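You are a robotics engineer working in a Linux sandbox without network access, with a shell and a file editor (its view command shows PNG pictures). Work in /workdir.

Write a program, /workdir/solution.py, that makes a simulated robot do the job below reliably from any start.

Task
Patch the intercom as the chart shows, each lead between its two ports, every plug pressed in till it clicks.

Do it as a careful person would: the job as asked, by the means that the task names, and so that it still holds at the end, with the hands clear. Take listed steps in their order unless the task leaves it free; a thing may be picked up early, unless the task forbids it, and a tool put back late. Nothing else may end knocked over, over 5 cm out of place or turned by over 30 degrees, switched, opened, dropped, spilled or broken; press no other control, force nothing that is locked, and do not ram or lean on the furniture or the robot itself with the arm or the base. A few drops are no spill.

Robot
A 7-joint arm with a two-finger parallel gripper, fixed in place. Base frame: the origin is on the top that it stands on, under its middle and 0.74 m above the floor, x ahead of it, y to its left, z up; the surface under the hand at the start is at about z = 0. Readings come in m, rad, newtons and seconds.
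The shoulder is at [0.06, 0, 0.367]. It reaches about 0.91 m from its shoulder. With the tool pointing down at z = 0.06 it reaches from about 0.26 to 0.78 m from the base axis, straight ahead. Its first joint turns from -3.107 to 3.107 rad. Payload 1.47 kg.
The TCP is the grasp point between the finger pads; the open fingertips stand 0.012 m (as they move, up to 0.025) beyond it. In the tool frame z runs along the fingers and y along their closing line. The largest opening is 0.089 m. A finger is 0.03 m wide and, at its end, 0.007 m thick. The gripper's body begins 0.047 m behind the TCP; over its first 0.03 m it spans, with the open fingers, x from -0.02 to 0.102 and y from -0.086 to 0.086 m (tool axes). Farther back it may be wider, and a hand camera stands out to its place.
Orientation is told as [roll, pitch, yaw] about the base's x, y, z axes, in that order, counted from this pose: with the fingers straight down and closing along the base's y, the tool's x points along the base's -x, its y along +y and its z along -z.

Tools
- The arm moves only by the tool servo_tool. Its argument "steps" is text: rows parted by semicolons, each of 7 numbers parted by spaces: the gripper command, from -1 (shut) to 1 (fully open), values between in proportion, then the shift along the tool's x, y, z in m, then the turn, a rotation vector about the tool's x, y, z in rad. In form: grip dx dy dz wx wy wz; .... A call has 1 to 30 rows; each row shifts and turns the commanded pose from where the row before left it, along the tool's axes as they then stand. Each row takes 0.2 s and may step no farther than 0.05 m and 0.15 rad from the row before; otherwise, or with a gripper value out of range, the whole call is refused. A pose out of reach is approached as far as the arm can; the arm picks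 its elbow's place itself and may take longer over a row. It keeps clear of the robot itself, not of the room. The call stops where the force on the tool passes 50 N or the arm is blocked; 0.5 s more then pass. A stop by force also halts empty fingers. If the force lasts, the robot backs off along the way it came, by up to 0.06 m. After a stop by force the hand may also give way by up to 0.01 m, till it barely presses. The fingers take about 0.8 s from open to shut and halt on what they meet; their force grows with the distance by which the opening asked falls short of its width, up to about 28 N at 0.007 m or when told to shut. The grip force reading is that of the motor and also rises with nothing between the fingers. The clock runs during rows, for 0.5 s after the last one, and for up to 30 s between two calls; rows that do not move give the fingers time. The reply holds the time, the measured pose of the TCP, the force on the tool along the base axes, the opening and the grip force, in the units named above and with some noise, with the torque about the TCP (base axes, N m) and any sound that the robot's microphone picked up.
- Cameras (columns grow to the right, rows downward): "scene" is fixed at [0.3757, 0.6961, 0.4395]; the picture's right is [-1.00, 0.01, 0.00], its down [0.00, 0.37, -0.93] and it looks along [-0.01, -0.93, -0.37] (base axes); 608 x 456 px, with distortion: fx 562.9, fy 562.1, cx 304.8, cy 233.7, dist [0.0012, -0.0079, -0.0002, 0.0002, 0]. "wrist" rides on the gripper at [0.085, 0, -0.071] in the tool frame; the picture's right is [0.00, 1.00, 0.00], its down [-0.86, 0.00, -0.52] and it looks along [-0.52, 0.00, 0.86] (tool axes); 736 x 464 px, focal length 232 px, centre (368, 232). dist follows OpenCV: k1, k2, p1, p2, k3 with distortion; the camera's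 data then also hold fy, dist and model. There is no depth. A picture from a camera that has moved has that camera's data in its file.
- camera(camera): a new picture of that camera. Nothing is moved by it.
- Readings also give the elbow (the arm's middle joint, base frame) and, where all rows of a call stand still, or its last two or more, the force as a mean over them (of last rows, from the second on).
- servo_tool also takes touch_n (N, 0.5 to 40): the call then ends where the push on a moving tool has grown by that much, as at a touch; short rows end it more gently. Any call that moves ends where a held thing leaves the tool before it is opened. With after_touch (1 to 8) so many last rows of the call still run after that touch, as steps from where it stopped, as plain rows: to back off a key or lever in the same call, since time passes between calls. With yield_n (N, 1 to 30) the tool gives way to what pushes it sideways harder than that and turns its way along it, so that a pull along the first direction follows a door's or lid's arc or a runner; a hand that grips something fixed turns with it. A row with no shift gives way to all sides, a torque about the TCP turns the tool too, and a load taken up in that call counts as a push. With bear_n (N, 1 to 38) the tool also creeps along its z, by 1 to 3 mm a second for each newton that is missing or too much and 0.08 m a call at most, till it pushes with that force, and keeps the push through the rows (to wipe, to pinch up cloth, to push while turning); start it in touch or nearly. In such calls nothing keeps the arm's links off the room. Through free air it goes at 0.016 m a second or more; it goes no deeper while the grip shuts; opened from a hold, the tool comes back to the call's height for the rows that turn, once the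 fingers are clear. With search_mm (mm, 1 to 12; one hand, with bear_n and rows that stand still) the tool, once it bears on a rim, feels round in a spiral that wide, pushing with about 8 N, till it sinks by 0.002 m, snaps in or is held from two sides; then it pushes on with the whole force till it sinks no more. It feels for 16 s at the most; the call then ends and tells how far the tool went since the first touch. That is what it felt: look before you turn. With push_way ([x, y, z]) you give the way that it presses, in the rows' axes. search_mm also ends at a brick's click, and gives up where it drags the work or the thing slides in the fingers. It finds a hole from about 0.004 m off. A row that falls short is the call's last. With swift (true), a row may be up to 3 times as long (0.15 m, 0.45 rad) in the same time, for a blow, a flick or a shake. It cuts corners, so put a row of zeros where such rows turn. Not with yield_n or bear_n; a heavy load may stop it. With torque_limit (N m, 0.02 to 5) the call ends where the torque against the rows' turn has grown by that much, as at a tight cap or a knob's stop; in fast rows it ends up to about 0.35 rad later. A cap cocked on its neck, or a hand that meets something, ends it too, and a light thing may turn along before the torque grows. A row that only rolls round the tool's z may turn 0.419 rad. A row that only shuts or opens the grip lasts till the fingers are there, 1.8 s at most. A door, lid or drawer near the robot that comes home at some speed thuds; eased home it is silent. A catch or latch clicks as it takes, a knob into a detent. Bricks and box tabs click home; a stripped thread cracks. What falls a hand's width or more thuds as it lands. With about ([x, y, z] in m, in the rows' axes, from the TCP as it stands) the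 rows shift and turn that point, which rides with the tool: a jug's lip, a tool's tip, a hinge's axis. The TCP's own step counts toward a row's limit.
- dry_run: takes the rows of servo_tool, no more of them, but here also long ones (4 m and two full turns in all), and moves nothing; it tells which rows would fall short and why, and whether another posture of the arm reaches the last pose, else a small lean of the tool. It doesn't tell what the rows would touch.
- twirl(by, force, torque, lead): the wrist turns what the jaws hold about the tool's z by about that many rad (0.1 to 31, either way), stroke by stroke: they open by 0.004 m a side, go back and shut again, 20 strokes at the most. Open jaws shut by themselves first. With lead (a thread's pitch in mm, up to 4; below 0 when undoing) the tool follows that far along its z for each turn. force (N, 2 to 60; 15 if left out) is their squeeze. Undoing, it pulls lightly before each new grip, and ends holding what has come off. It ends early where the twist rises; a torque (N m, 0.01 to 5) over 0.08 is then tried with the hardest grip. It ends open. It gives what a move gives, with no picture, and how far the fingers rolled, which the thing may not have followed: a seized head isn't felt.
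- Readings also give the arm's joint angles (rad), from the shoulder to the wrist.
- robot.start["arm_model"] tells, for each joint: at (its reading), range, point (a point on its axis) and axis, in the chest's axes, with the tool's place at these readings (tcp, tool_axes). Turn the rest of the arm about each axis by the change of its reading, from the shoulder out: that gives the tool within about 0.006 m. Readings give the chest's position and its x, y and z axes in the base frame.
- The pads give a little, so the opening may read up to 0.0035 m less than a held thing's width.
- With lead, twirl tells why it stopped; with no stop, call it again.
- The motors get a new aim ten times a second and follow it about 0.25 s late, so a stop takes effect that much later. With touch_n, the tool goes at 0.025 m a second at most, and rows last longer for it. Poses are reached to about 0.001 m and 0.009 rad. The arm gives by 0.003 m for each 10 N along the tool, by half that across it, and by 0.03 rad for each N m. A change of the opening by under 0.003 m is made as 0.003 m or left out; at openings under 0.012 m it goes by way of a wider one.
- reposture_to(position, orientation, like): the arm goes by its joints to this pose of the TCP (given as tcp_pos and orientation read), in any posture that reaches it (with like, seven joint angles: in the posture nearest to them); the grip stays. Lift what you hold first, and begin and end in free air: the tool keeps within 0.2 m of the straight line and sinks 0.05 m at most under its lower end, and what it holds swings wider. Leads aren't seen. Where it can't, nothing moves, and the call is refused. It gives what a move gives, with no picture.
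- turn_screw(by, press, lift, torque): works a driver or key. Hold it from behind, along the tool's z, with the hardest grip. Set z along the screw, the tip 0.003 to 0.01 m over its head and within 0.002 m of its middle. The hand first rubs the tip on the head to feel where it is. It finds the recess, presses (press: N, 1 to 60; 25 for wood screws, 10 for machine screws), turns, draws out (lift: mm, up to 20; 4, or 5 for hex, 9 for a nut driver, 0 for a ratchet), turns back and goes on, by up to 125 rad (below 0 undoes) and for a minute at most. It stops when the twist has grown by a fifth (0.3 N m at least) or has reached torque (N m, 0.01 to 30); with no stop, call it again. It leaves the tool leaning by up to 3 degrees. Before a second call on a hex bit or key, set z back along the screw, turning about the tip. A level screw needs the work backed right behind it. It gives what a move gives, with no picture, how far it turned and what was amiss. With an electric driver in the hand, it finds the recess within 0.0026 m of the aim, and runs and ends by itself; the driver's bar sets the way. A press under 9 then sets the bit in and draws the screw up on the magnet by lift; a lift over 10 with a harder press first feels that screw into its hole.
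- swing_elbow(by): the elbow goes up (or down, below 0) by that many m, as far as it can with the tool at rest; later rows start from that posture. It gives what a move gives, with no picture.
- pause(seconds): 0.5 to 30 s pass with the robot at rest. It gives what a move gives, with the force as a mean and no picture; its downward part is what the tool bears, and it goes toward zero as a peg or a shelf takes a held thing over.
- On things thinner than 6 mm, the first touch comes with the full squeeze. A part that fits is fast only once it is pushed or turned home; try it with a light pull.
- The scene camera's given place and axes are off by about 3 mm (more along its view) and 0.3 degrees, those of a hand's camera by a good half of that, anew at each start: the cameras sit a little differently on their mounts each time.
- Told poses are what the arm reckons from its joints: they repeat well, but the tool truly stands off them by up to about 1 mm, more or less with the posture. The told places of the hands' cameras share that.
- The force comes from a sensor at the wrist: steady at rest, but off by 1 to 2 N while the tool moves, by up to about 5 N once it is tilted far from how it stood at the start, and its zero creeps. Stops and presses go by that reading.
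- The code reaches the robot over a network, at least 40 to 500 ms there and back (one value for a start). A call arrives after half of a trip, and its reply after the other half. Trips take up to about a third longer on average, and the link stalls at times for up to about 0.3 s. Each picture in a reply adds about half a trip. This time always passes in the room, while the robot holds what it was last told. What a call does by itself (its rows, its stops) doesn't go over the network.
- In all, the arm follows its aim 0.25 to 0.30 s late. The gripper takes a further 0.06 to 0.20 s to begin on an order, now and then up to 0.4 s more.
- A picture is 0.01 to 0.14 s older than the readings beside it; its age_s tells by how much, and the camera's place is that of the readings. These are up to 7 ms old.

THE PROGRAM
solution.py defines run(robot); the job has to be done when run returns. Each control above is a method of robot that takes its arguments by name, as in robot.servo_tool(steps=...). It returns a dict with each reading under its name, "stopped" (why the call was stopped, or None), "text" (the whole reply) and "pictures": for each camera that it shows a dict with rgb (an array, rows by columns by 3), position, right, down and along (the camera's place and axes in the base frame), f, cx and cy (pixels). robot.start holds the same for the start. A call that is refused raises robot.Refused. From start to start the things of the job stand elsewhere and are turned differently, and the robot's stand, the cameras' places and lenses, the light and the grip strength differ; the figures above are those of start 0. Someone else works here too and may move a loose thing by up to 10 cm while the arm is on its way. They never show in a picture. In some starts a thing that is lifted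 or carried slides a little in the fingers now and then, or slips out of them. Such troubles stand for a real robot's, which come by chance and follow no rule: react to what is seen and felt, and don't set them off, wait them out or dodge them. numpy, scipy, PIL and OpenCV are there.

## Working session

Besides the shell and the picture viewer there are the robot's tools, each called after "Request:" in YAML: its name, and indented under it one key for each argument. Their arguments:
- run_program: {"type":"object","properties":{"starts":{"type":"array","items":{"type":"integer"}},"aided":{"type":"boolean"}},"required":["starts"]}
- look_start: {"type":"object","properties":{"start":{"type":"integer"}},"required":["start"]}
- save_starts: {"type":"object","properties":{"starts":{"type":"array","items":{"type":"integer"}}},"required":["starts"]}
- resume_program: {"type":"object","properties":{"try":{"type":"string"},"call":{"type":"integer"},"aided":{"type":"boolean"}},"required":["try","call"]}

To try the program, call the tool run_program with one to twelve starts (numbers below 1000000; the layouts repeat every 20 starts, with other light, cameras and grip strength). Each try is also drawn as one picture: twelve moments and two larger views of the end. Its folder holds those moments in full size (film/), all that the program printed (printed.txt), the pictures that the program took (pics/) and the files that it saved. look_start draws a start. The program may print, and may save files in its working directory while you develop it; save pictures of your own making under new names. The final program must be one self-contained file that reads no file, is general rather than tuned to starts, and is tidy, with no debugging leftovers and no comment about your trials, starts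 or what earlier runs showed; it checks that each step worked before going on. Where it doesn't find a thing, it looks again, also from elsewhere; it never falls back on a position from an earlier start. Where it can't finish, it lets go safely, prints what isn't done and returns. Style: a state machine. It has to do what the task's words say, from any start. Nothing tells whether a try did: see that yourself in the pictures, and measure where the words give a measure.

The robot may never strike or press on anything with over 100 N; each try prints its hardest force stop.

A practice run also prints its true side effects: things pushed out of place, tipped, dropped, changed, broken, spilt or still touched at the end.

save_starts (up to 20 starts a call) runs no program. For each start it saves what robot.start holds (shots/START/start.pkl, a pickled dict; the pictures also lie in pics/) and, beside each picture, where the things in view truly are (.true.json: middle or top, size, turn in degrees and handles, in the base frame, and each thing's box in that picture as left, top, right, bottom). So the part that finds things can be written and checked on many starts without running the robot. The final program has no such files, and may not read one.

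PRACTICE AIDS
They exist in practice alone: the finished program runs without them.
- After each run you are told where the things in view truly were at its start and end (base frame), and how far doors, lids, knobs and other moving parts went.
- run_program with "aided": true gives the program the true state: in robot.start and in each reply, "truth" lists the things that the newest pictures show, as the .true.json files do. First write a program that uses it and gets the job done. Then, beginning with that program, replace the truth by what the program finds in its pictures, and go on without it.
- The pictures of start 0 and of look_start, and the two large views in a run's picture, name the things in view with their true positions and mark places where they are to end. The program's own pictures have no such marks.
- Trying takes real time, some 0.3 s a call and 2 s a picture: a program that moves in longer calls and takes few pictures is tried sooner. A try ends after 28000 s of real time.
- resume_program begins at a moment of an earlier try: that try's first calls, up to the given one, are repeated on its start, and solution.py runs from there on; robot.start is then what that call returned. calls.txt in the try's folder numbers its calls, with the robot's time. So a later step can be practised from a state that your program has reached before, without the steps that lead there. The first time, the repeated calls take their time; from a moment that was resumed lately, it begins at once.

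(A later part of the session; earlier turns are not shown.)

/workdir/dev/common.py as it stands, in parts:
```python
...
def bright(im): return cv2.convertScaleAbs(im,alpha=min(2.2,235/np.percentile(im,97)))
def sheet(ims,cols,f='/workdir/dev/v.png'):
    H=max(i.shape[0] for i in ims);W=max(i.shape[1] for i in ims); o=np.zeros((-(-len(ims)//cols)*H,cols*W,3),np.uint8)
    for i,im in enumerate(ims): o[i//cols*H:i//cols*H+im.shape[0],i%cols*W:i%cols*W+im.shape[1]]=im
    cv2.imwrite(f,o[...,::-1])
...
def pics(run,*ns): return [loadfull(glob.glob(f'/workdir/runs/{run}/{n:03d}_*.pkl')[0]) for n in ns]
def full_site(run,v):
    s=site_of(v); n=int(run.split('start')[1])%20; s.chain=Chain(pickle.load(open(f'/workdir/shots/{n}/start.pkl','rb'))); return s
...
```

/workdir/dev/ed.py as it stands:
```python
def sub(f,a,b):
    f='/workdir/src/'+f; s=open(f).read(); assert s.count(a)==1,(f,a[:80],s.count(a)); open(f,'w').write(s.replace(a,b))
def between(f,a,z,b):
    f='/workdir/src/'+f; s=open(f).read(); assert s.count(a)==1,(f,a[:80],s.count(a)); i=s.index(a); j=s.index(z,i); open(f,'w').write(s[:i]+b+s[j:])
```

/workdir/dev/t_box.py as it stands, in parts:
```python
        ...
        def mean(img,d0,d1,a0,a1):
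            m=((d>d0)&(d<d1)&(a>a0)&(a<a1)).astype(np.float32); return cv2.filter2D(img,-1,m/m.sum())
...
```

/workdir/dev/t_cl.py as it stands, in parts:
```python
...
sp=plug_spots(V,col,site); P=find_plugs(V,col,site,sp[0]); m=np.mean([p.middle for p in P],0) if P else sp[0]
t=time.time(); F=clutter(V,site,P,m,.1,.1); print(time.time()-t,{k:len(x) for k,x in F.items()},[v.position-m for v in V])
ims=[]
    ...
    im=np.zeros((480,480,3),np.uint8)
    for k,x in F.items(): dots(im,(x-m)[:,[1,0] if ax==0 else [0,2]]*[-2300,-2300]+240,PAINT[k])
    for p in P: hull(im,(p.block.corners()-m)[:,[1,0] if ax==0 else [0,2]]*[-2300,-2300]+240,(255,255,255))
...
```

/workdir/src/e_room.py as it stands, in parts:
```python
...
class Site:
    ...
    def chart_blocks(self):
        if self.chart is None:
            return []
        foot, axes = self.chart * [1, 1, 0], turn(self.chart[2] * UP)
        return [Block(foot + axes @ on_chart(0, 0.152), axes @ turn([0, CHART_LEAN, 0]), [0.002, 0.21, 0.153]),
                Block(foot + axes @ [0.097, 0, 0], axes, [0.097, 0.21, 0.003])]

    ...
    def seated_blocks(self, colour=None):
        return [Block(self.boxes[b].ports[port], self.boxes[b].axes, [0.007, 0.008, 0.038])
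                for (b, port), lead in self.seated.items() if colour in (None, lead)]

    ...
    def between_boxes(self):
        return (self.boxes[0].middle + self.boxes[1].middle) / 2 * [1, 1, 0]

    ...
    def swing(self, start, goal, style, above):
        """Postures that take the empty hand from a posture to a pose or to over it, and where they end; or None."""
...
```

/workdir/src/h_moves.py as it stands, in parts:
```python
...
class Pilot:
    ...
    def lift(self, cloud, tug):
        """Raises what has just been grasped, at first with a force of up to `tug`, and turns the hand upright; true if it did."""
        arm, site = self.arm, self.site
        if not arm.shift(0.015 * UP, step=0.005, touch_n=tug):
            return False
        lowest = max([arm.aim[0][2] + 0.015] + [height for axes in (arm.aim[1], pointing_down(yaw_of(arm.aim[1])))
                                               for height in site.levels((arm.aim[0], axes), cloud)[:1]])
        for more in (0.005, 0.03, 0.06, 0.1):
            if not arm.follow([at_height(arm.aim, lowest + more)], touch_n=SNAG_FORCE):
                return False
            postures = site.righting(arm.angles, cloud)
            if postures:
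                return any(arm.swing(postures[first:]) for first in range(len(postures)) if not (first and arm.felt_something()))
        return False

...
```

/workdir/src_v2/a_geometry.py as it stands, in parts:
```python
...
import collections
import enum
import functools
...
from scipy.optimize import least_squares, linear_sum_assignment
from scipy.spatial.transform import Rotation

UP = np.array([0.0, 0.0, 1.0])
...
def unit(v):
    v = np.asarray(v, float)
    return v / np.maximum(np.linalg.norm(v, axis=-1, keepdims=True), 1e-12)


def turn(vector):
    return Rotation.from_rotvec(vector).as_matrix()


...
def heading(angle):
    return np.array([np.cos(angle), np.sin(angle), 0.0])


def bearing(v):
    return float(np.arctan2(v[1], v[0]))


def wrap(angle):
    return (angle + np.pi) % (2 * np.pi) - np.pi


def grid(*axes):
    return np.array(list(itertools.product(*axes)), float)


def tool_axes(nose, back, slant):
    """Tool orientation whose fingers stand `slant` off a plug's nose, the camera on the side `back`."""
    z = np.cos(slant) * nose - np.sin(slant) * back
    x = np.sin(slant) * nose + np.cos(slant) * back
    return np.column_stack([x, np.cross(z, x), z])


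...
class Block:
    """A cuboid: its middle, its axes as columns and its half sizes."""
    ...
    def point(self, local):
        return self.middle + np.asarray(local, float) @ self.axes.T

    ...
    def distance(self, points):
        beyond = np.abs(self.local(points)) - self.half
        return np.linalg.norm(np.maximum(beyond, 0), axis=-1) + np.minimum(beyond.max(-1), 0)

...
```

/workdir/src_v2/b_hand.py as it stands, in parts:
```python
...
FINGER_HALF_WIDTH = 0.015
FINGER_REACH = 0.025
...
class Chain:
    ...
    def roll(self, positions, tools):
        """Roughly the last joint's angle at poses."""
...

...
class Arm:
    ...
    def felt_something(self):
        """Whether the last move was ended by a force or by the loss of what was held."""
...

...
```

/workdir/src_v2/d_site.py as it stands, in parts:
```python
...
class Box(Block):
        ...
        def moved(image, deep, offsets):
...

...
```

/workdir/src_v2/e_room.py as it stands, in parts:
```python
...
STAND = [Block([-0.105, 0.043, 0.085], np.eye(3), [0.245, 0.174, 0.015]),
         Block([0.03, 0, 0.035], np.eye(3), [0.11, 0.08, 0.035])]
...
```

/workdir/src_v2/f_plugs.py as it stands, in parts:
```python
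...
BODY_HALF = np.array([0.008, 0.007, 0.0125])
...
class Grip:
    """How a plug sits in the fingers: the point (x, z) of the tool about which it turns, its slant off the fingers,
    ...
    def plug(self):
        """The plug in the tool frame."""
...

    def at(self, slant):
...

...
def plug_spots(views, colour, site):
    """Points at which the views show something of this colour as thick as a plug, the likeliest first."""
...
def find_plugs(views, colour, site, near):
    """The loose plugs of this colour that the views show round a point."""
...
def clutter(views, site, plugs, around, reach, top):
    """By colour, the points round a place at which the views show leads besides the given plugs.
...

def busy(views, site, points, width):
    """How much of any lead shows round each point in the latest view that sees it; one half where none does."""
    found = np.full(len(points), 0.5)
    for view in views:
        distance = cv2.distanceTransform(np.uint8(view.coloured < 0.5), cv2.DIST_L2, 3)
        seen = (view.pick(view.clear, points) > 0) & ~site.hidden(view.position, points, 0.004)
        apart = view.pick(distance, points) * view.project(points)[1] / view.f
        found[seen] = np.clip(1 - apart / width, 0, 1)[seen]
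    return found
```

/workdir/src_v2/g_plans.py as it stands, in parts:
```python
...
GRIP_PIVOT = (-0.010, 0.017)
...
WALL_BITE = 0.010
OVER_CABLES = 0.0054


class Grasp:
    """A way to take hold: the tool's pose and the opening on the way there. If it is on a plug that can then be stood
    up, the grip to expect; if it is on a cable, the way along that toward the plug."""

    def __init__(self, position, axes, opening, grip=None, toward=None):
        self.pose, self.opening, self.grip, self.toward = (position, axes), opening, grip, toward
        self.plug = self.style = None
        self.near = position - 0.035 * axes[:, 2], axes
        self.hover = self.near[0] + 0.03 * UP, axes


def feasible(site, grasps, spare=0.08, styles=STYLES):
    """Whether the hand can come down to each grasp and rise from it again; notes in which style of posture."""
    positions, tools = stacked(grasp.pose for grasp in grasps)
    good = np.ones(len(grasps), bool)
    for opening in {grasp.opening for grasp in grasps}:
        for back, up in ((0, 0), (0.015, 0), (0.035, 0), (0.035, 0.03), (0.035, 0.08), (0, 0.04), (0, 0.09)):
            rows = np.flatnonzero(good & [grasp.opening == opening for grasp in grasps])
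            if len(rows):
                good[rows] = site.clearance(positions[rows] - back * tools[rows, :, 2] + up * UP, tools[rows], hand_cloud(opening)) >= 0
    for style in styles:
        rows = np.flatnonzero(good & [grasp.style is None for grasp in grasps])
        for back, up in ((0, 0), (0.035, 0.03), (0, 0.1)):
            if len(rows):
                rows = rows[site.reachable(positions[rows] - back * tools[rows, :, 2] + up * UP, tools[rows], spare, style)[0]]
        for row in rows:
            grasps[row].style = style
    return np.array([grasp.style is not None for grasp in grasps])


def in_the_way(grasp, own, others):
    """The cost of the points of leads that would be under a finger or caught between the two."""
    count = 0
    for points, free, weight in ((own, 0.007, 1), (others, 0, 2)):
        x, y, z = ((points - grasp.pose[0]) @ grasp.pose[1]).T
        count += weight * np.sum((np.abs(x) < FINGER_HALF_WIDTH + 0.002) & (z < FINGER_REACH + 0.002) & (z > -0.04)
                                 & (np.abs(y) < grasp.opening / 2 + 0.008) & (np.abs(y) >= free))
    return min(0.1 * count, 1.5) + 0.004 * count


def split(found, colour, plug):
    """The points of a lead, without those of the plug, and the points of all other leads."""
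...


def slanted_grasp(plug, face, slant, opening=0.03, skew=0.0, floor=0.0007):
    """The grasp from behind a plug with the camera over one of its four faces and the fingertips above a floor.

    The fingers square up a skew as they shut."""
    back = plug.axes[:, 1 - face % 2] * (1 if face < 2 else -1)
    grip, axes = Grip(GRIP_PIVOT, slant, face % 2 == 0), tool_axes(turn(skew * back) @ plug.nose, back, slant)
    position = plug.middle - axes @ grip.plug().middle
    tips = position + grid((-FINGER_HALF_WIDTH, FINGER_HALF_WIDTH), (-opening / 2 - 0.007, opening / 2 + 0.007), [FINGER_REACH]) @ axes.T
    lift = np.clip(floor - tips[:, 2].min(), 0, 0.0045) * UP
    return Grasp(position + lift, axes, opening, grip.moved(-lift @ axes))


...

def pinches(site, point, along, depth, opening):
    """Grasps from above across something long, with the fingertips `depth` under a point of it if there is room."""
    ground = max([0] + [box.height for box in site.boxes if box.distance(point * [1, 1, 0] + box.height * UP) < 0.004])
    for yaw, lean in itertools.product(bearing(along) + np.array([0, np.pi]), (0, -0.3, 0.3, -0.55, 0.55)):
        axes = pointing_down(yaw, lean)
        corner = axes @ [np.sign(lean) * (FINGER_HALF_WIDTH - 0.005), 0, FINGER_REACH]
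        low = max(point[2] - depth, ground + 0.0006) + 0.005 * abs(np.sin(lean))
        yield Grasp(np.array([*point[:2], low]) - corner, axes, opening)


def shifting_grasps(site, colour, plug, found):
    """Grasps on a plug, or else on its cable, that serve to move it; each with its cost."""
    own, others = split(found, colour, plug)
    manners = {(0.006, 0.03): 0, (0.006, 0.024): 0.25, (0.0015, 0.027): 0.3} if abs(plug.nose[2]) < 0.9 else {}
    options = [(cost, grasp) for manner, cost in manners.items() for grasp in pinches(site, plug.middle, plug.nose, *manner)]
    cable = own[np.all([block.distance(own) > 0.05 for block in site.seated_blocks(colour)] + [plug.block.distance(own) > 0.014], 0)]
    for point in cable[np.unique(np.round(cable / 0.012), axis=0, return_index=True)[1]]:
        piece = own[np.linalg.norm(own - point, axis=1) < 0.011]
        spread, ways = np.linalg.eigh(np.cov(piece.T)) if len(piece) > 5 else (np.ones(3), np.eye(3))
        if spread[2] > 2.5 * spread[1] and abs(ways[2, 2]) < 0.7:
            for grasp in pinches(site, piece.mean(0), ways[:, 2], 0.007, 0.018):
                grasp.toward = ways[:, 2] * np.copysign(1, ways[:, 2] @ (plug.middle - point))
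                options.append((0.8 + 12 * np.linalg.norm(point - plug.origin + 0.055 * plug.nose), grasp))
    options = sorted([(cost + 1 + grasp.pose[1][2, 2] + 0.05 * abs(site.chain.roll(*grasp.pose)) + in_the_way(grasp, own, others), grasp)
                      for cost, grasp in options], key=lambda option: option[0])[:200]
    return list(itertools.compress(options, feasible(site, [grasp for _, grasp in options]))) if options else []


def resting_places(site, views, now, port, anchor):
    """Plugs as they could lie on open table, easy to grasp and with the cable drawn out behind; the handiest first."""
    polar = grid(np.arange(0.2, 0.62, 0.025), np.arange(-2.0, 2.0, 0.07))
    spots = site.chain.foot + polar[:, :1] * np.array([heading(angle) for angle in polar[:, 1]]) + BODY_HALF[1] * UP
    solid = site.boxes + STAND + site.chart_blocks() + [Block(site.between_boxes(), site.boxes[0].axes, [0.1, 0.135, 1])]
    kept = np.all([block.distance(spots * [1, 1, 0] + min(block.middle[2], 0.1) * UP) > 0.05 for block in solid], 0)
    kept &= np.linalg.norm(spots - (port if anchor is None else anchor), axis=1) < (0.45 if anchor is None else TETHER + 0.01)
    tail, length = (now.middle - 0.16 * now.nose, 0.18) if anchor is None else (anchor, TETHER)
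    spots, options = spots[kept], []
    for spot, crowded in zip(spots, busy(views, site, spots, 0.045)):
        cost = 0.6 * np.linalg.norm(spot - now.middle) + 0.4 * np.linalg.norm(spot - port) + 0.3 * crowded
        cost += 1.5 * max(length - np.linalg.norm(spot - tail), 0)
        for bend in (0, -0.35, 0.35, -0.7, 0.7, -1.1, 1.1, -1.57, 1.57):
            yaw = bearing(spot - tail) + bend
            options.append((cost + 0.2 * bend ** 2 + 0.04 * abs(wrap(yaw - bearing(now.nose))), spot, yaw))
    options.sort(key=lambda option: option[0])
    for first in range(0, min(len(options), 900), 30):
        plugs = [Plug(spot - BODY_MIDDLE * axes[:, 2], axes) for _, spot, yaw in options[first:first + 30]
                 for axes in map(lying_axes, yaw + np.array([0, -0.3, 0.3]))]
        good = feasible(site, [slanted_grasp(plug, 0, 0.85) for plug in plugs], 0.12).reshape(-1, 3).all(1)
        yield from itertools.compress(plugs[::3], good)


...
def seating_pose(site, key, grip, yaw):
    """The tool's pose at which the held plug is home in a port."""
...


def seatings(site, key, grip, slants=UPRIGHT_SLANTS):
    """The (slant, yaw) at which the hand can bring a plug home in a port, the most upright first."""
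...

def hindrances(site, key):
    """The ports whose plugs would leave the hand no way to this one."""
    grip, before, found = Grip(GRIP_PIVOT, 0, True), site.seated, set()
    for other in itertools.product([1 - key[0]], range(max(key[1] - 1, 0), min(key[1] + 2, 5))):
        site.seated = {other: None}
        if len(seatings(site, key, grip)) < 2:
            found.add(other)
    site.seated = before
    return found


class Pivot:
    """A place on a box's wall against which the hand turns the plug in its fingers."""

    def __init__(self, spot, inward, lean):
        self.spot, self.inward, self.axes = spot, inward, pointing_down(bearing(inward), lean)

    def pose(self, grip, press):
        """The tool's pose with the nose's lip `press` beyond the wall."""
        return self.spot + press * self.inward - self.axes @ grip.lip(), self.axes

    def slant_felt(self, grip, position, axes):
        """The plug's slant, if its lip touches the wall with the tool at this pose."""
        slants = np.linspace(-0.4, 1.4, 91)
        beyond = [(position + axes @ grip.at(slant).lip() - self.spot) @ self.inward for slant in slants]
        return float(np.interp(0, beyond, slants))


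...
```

```bash
cd /workdir/dev; cat > /tmp/e2.py <<'E'
import sys; sys.path.insert(0,'/workdir/dev')
from ed import *
sub('h_moves.py','''                return any(arm.swing(postures[first:]) for first in range(len(postures)) if not (first and arm.felt_something()))
''','''                for posture in postures[:-1]:
                    if not arm.swing([posture]) and arm.felt_something():
                        return False
                return arm.swing(postures[-1:])
''')
sub('g_plans.py','OVER_CABLES = 0.0054\n','ROLL_PLAY = 0.16\n')
between('g_plans.py','class Grasp:','def feasible','''class Grasp:
    """A way to take hold: the tool's pose and the opening on the way there.

    On a plug that can then be stood up, `grip` is the grip to expect, and `flat` the pose at which a shallow one is
    deepened against the table. On a cable, `toward` is the way along it to the plug."""

    def __init__(self, position, axes, opening, grip=None):
        self.pose, self.opening, self.grip = (position, axes), opening, grip
        self.plug = self.style = self.flat = self.toward = None
        self.near = position - 0.035 * axes[:, 2], axes
        self.hover = self.near[0] + 0.03 * UP, axes


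''')
between('g_plans.py','def slanted_grasp','def pinches','''def slanted_grasp(plug, face, slant, opening=0.03, skew=0.0):
    """The grasp from behind a plug with the camera over one of its four faces, no deeper than the table allows.

    The fingers square up a skew and a little roll as they shut."""
    back = plug.axes[:, 1 - face % 2] * (1 if face < 2 else -1)
    if abs(plug.nose[2]) < 0.9:
        back = turn(np.clip(np.arctan2(np.cross(plug.nose, back)[2], back[2]), -ROLL_PLAY, ROLL_PLAY) * plug.nose) @ back
    grip, axes = Grip(GRIP_PIVOT, slant, face % 2 == 0), tool_axes(turn(skew * back) @ plug.nose, back, slant)
    position = plug.middle - axes @ grip.plug().middle
    tips = position + grid((-FINGER_HALF_WIDTH, FINGER_HALF_WIDTH), (-opening / 2 - 0.007, opening / 2 + 0.007), [FINGER_REACH]) @ axes.T
    lift = np.clip((0.0007 - tips[:, 2].min()) / max(back[2], 0.1), 0, 0.0072)
    grasp = Grasp(position + lift * back, axes, opening, grip.moved(-lift * back @ axes))
    if lift > 0.0022:
        level = tool_axes(unit(plug.nose * [1, 1, 0]), UP, slant)
        grasp.flat = np.array([*plug.middle[:2], BODY_HALF[int(grip.wide)]]) - level @ grip.plug().middle, level
    return grasp


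def plug_grasps(site, plug, own, others):
    """Grasps after which the plug can be stood up, each with its cost."""
    slants = [0.55, 0.7, 0.85, 1.0] + [0.04, 0.2] * bool(plug.nose[2] < -0.9)
    manners = {(0.03, 0): 0, (0.024, 0): 0.25, (0.03, -0.17): 0.35, (0.03, 0.17): 0.35}
    options = []
    for face, slant, manner in itertools.product(range(4), slants, manners):
        grasp = slanted_grasp(plug, face, slant, *manner)
        sideways, down = abs(grasp.pose[1][2, 1]), -grasp.pose[1][2, 2]
        if down > 0.45 and sideways < 0.75:
            options.append((abs(slant - 0.75) + 4 * max(slant - 0.9, 0) + sideways + 0.2 * (face % 2) + manners[manner]
                            + 0.3 * (grasp.flat is not None) + in_the_way(grasp, own, others), grasp))
    return [(cost, grasp) for cost, grasp in practicable(site, options)
            if grasp.flat is None or feasible(site, [Grasp(grasp.flat[0] + 0.001 * UP, grasp.flat[1], 0.016)], styles=[grasp.style])[0]]


''')
sub('g_plans.py','''def in_the_way(''','''def practicable(site, options):
    """Those of the (cost, grasp) options that are feasible."""
    return list(itertools.compress(options, feasible(site, [grasp for _, grasp in options]))) if options else []


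def in_the_way(''')
between('g_plans.py','''        if spread[2] > 2.5''','def resting_places','''        along, aloft = ways[:, 2] * np.copysign(1, ways[:, 2] @ (plug.middle - point)), point[2] > 0.02
        if spread[2] > 2.5 * spread[1] and abs(along[2]) < 0.92:
            for grasp in pinches(site, piece.mean(0), along, 0.007 + 0.004 * aloft, 0.018 + 0.008 * aloft):
                grasp.toward = along
                if abs(along @ grasp.pose[1][:, 2]) < 0.72:
                    options.append((0.8 + 12 * np.linalg.norm(point - plug.origin + 0.055 * plug.nose), grasp))
    return practicable(site, sorted([(cost + 1 + grasp.pose[1][2, 2] + 0.05 * abs(site.chain.roll(*grasp.pose)) + in_the_way(grasp, own, others), grasp)
                                     for cost, grasp in options], key=lambda option: option[0])[:300])


def unplugging_grasps(site, key):
    """Grasps on the plug that is home in a port."""
    grips = [Grip(GRIP_PIVOT, 0, wide) for wide in (True, False)]
    return practicable(site, [(slant, Grasp(*seating_pose(site, key, grip.at(slant), yaw), 0.024))
                              for grip in grips for slant, yaw in seatings(site, key, grip)])


''')
between('g_plans.py','def resting_places','    for first in range(0, min(len','''def resting_places(site, views, now, port, tail, length, reach):
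    """Plugs as they could lie on open table and be easy to grasp, the handiest first.

    They head away from `tail`, where the cable comes from: about `length` from it and at most `reach`."""
    polar = grid(np.arange(0.2, 0.62, 0.025), np.arange(-2.0, 2.0, 0.07))
    spots = site.chain.foot + polar[:, :1] * np.array([heading(angle) for angle in polar[:, 1]]) + BODY_HALF[1] * UP
    solid = site.boxes + STAND + site.chart_blocks() + [Block(site.between_boxes(), site.boxes[0].axes, [0.1, 0.135, 1])]
    kept = np.all([block.distance(spots * [1, 1, 0] + min(block.middle[2], 0.1) * UP) > 0.05 for block in solid], 0)
    kept &= (np.linalg.norm(spots - tail, axis=1) < reach) & (np.linalg.norm(spots - port, axis=1) < 0.5)
    spots, options = spots[kept], []
    for spot, radius, crowded in zip(spots, polar[kept, 0], busy(views, site, spots, 0.045)):
        cost = 0.6 * np.linalg.norm(spot - now.middle) + 0.4 * np.linalg.norm(spot - port) + 0.3 * crowded
        cost += 1.5 * max(length - np.linalg.norm(spot - tail), 0) + 1.5 * max(0.3 - radius, 0)
        for bend in (0, -0.35, 0.35, -0.7, 0.7, -1.1, 1.1, -1.57, 1.57):
            yaw = bearing(spot - tail) + bend
            options.append((cost + 0.2 * bend ** 2 + 0.04 * abs(wrap(yaw - bearing(now.nose))), spot, yaw))
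    options.sort(key=lambda option: option[0])
''')
between('g_plans.py','def hindrances','class Pivot','''def hindered(site, key):
    """Whether a plug in the port across from this one would leave the hand too few ways to it."""
    before, counts = site.seated, []
    for site.seated in ({}, {(1 - key[0], key[1]): None}):
        counts.append(len(seatings(site, key, Grip(GRIP_PIVOT, 0, True))))
    site.seated = before
    return counts[1] < min(counts[0], 2)


''')
E
python3 /tmp/e2.py; cat > t_x.py <<'E'
from common import *
for run,ns in (('018_start4',(53,54,55)),('018_start4',(57,58,59)),('018_start4',(61,62,63)),('018_start4',(65,66,67)),('018_start4',(69,70,71)),('018_start1',(12,13,14)),('018_start1',(80,81,82)),('018_start1',(86,87,88)),('018_start9',(44,45,46)),('018_start4',(17,18,19)),('018_start4',(50,51,52)),('018_start1',(98,99,100))):
    V=pics(run,*ns); col=V[0].raw['colour']; site=full_site(run,V[0])
    sp=plug_spots(V,col,site); P=find_plugs(V,col,site,sp[0])
    if not P: print(run,ns,'none'); continue
    p=P[0]; F=clutter(V,site,P,p.middle,.1,.1)
    t=time.time(); r=sorted(plug_grasps(site,p,*split(F,col,p)),key=lambda o:o[0]); print(run,ns,p.middle,round(p.axes[2,0],2),f'{time.time()-t:.1f}',[(round(float(c),2),g.grip.slant,g.opening,g.grip.wide,(g.grip.pivot*1000).round(0),g.flat is not None,round(g.pose[1][2,1],2)) for c,g in r[:2]])
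    t=time.time(); F=clutter(V,site,P,p.middle,.18,.22); t1=time.time()-t; r=sorted(shifting_grasps(site,col,p,F),key=lambda o:o[0]); print(f'     shift {t1:.1f} {time.time()-t:.1f}',len(r),[(round(float(c),2),g.opening,g.pose[0].round(2)) for c,g in r[:3]])
E
python3 t_x.py 2>&1 | sed 's/np.float64//g; s/array//g'
```

```text
018_start4 (53, 54, 55) [ 0.286 -0.435  0.01 ] 0.54 0.2 [(0.75, 0.7, 0.03, True, ([-14.,  21.]), True, (-0.4)), (0.8, 0.85, 0.03, True, ([-14.,  22.]), True, (-0.4))]
     shift 3.6 4.6 300 [(0.05, 0.03, ([ 0.29, -0.43,  0.03])), (0.09, 0.03, ([ 0.28, -0.43,  0.03])), (0.1, 0.03, ([ 0.29, -0.44,  0.03]))]
018_start4 (57, 58, 59) [ 0.327 -0.407  0.01 ] 0.83 0.2 [(0.97, 0.7, 0.03, False, ([-15.,  21.]), True, (-0.42)), (1.02, 0.85, 0.03, False, ([-14.,  22.]), True, (-0.42))]
     shift 2.9 3.5 296 [(0.06, 0.03, ([ 0.33, -0.41,  0.03])), (0.1, 0.03, ([ 0.33, -0.41,  0.03])), (0.1, 0.03, ([ 0.33, -0.41,  0.03]))]
018_start4 (61, 62, 63) [ 0.354 -0.377  0.01 ] 0.85 0.4 [(0.93, 0.7, 0.03, False, ([-14.,  20.]), True, (-0.38)), (0.98, 0.85, 0.03, False, ([-14.,  21.]), True, (-0.38))]
     shift 3.6 4.4 189 [(0.22, 0.03, ([ 0.35, -0.38,  0.03])), (0.23, 0.03, ([ 0.35, -0.38,  0.03])), (0.37, 0.024, ([ 0.36, -0.38,  0.03]))]
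018_start4 (65, 66, 67) [ 0.397 -0.405  0.009] 0.49 0.3 [(0.69, 0.7, 0.03, True, ([-14.,  20.]), True, (-0.34)), (0.74, 0.85, 0.03, True, ([-13.,  21.]), True, (-0.34))]
     shift 4.2 4.6 117 [(0.06, 0.03, ([ 0.4 , -0.4 ,  0.03])), (0.1, 0.03, ([ 0.39, -0.41,  0.03])), (0.1, 0.03, ([ 0.4 , -0.4 ,  0.03]))]
018_start4 (69, 70, 71) [ 0.327 -0.379  0.011] 0.76 0.0 []
     shift 4.1 5.0 274 [(0.07, 0.03, ([ 0.33, -0.38,  0.03])), (0.09, 0.03, ([ 0.33, -0.38,  0.03])), (0.1, 0.03, ([ 0.32, -0.38,  0.03]))]
018_start1 (12, 13, 14) [ 0.261 -0.017  0.009] 0.19 0.1 [(0.08, 0.7, 0.03, True, ([-10.,  17.]), False, (-0.03)), (0.33, 0.7, 0.024, True, ([-10.,  17.]), False, (-0.03))]
     shift 4.1 4.9 88 [(0.2, 0.03, ([ 0.26, -0.01,  0.03])), (0.2, 0.03, ([ 0.26, -0.02,  0.03])), (0.45, 0.024, ([ 0.26, -0.01,  0.03]))]
018_start1 (80, 81, 82) [0.444 0.108 0.01 ] 0.98 0.0 []
     shift 5.4 6.2 45 [(1.85, (0.026), ([0.36, 0.14, 0.11])), (1.89, (0.026), ([0.36, 0.14, 0.11])), (1.89, (0.026), ([0.36, 0.14, 0.11]))]
018_start1 (86, 87, 88) [0.445 0.108 0.013] 0.95 0.0 []
     shift 4.1 5.0 78 [(2.32, (0.026), ([0.33, 0.11, 0.08])), (2.42, (0.026), ([0.32, 0.14, 0.1 ])), (2.42, (0.026), ([0.31, 0.13, 0.1 ]))]
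018_start9 (44, 45, 46) [0.263 0.046 0.013] 0.93 0.0 []
     shift 3.4 3.5 0 []
018_start4 (17, 18, 19) [0.157 0.018 0.007] 0.0 0.0 []
     shift 3.3 3.6 6 [(1.31, (0.018), ([ 0.22, -0.02,  0.03])), (1.31, (0.018), ([ 0.22, -0.02,  0.03])), (2.8, (0.026), ([ 0.31, -0.1 ,  0.07]))]
018_start4 (50, 51, 52) [ 0.215 -0.357  0.01 ] 0.06 0.0 []
     shift 3.5 3.6 2 [(1.08, (0.018), ([ 0.18, -0.32,  0.03])), (1.23, (0.018), ([ 0.18, -0.32,  0.03]))]
018_start1 (98, 99, 100) [0.179 0.39  0.008] 1.0 0.0 []
     shift 4.0 4.6 96 [(0.16, 0.03, ([0.18, 0.39, 0.03])), (0.27, 0.024, ([0.18, 0.39, 0.03])), (0.29, 0.03, ([0.18, 0.39, 0.03]))]
```

```bash
cd /workdir/dev; cat > /tmp/e3.py <<'E'
import sys; sys.path.insert(0,'/workdir/dev')
from ed import *
sub('a_geometry.py','''from scipy.spatial.transform''','''from scipy.sparse.csgraph import dijkstra
from scipy.spatial.transform''')
sub('f_plugs.py','''def busy(''','''def along_cable(plug, points):
    """Points spaced along a plug's cable, each with the length of cable up to the plug and the way there."""
    nodes = np.vstack([plug.origin - 0.035 * plug.nose, points[np.unique(np.round(points / 0.011), axis=0, return_index=True)[1]]])
    gaps = np.linalg.norm(nodes[:, None] - nodes, axis=-1)
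    costs, before = dijkstra(gaps + 30 * np.maximum(gaps - 0.018, 0), indices=0, return_predecessors=True)
    lengths = np.zeros(len(nodes))
    for index in np.argsort(costs)[1:]:
        lengths[index] = lengths[before[index]] + gaps[index, before[index]]
        yield nodes[index], lengths[index], nodes[before[index]] - nodes[index]


def busy(''')
between('g_plans.py','''    cable = own[np.all(''','''    return practicable(site, sorted(''','''    for point, length, way in along_cable(plug, own):
        piece, aloft = own[np.linalg.norm(own - point, axis=1) < 0.011], bool(point[2] > 0.02)
        if len(piece) > 5 and 0.01 < length < 0.21 and all(block.distance(point) > 0.05 for block in site.seated_blocks(colour)):
            spread, ways = np.linalg.eigh(np.cov(piece.T))
            along = ways[:, 2] * np.copysign(1, ways[:, 2] @ way)
            for grasp in pinches(site, piece.mean(0), along, 0.007 + 0.004 * aloft, 0.018 + 0.008 * aloft):
                if spread[2] > 2.5 * spread[1] and abs(along @ grasp.pose[1][:, 2]) < 0.72:
                    grasp.toward, grasp.trailing = along, length
                    options.append((0.8 + 9 * abs(length - 0.02), grasp))
''')
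sub('g_plans.py','''On a cable, `toward` is the way along it to the plug."""''','''On a cable, the plug is `trailing` far off, along the way `toward`."""''')
sub('g_plans.py','''self.toward = None
''','''self.toward = None
        self.trailing = 0.0
''')
between('g_plans.py','''    before, counts = site.seated, []''','class Pivot','''    grip, beset = Grip(GRIP_PIVOT, 0, True), copy.copy(site)
    beset.seated = {(1 - key[0], key[1]): None}
    return len(seatings(beset, key, grip)) < min(len(seatings(site, key, grip)), 2)


''')
sub('a_geometry.py','import enum','import copy\nimport enum')
E
python3 /tmp/e3.py; sed -i 's/(round(float(c),2),g.opening,g.pose\[0\].round(2))/(round(float(c),2),round(g.trailing,2),g.pose[0].round(2))/; s/^for run,ns in .*/for run,ns in (("018_start1",(80,81,82)),("018_start1",(86,87,88)),("018_start9",(44,45,46)),("018_start4",(17,18,19)),("018_start4",(50,51,52))):/' t_x.py;  python3 t_x.py 2>&1 | sed 's/np.float64//g; s/array//g'; sed -i 's/m,.1,.1)/m,.18,.22)/; s/\[-2300,-2300\]+240/[-1300,-1300]+[240,240+160*ax]/g' t_cl.py; python3 t_cl.py 018_start9 44 45 46
```

```text
018_start1 (80, 81, 82) [0.444 0.108 0.01 ] 0.98 0.1 []
     shift 5.4 5.8 11 [(2.61, (0.18), ([0.26, 0.11, 0.06])), (2.66, (0.18), ([0.26, 0.11, 0.06])), (3.03, (0.18), ([0.27, 0.11, 0.06]))]
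018_start1 (86, 87, 88) [0.445 0.108 0.013] 0.95 0.0 []
     shift 3.9 4.1 15 [(2.15, (0.09), ([0.33, 0.11, 0.08])), (2.15, (0.09), ([0.33, 0.11, 0.08])), (2.88, (0.2), ([0.27, 0.12, 0.09]))]
018_start9 (44, 45, 46) [0.263 0.046 0.013] 0.93 0.0 []
     shift 3.0 3.2 0 []
018_start4 (17, 18, 19) [0.157 0.018 0.007] 0.0 0.0 []
     shift 4.3 4.6 2 [(1.14, (0.05), ([ 0.22, -0.02,  0.03])), (1.14, (0.05), ([ 0.22, -0.02,  0.03]))]
018_start4 (50, 51, 52) [ 0.215 -0.357  0.01 ] 0.06 0.0 []
     shift 3.6 3.7 4 [(0.97, (0.04), ([ 0.18, -0.32,  0.03])), (1.02, (0.04), ([ 0.18, -0.32,  0.03])), (1.11, (0.04), ([ 0.18, -0.32,  0.03]))]
3.5706727504730225 {'red': 409, 'orange': 69, 'yellow': 257, 'green': 76, 'blue': 52} [array([ 0.161, -0.027,  0.241]), array([0.068, 0.112, 0.169]), array([-0.04 ,  0.078,  0.192])]
```

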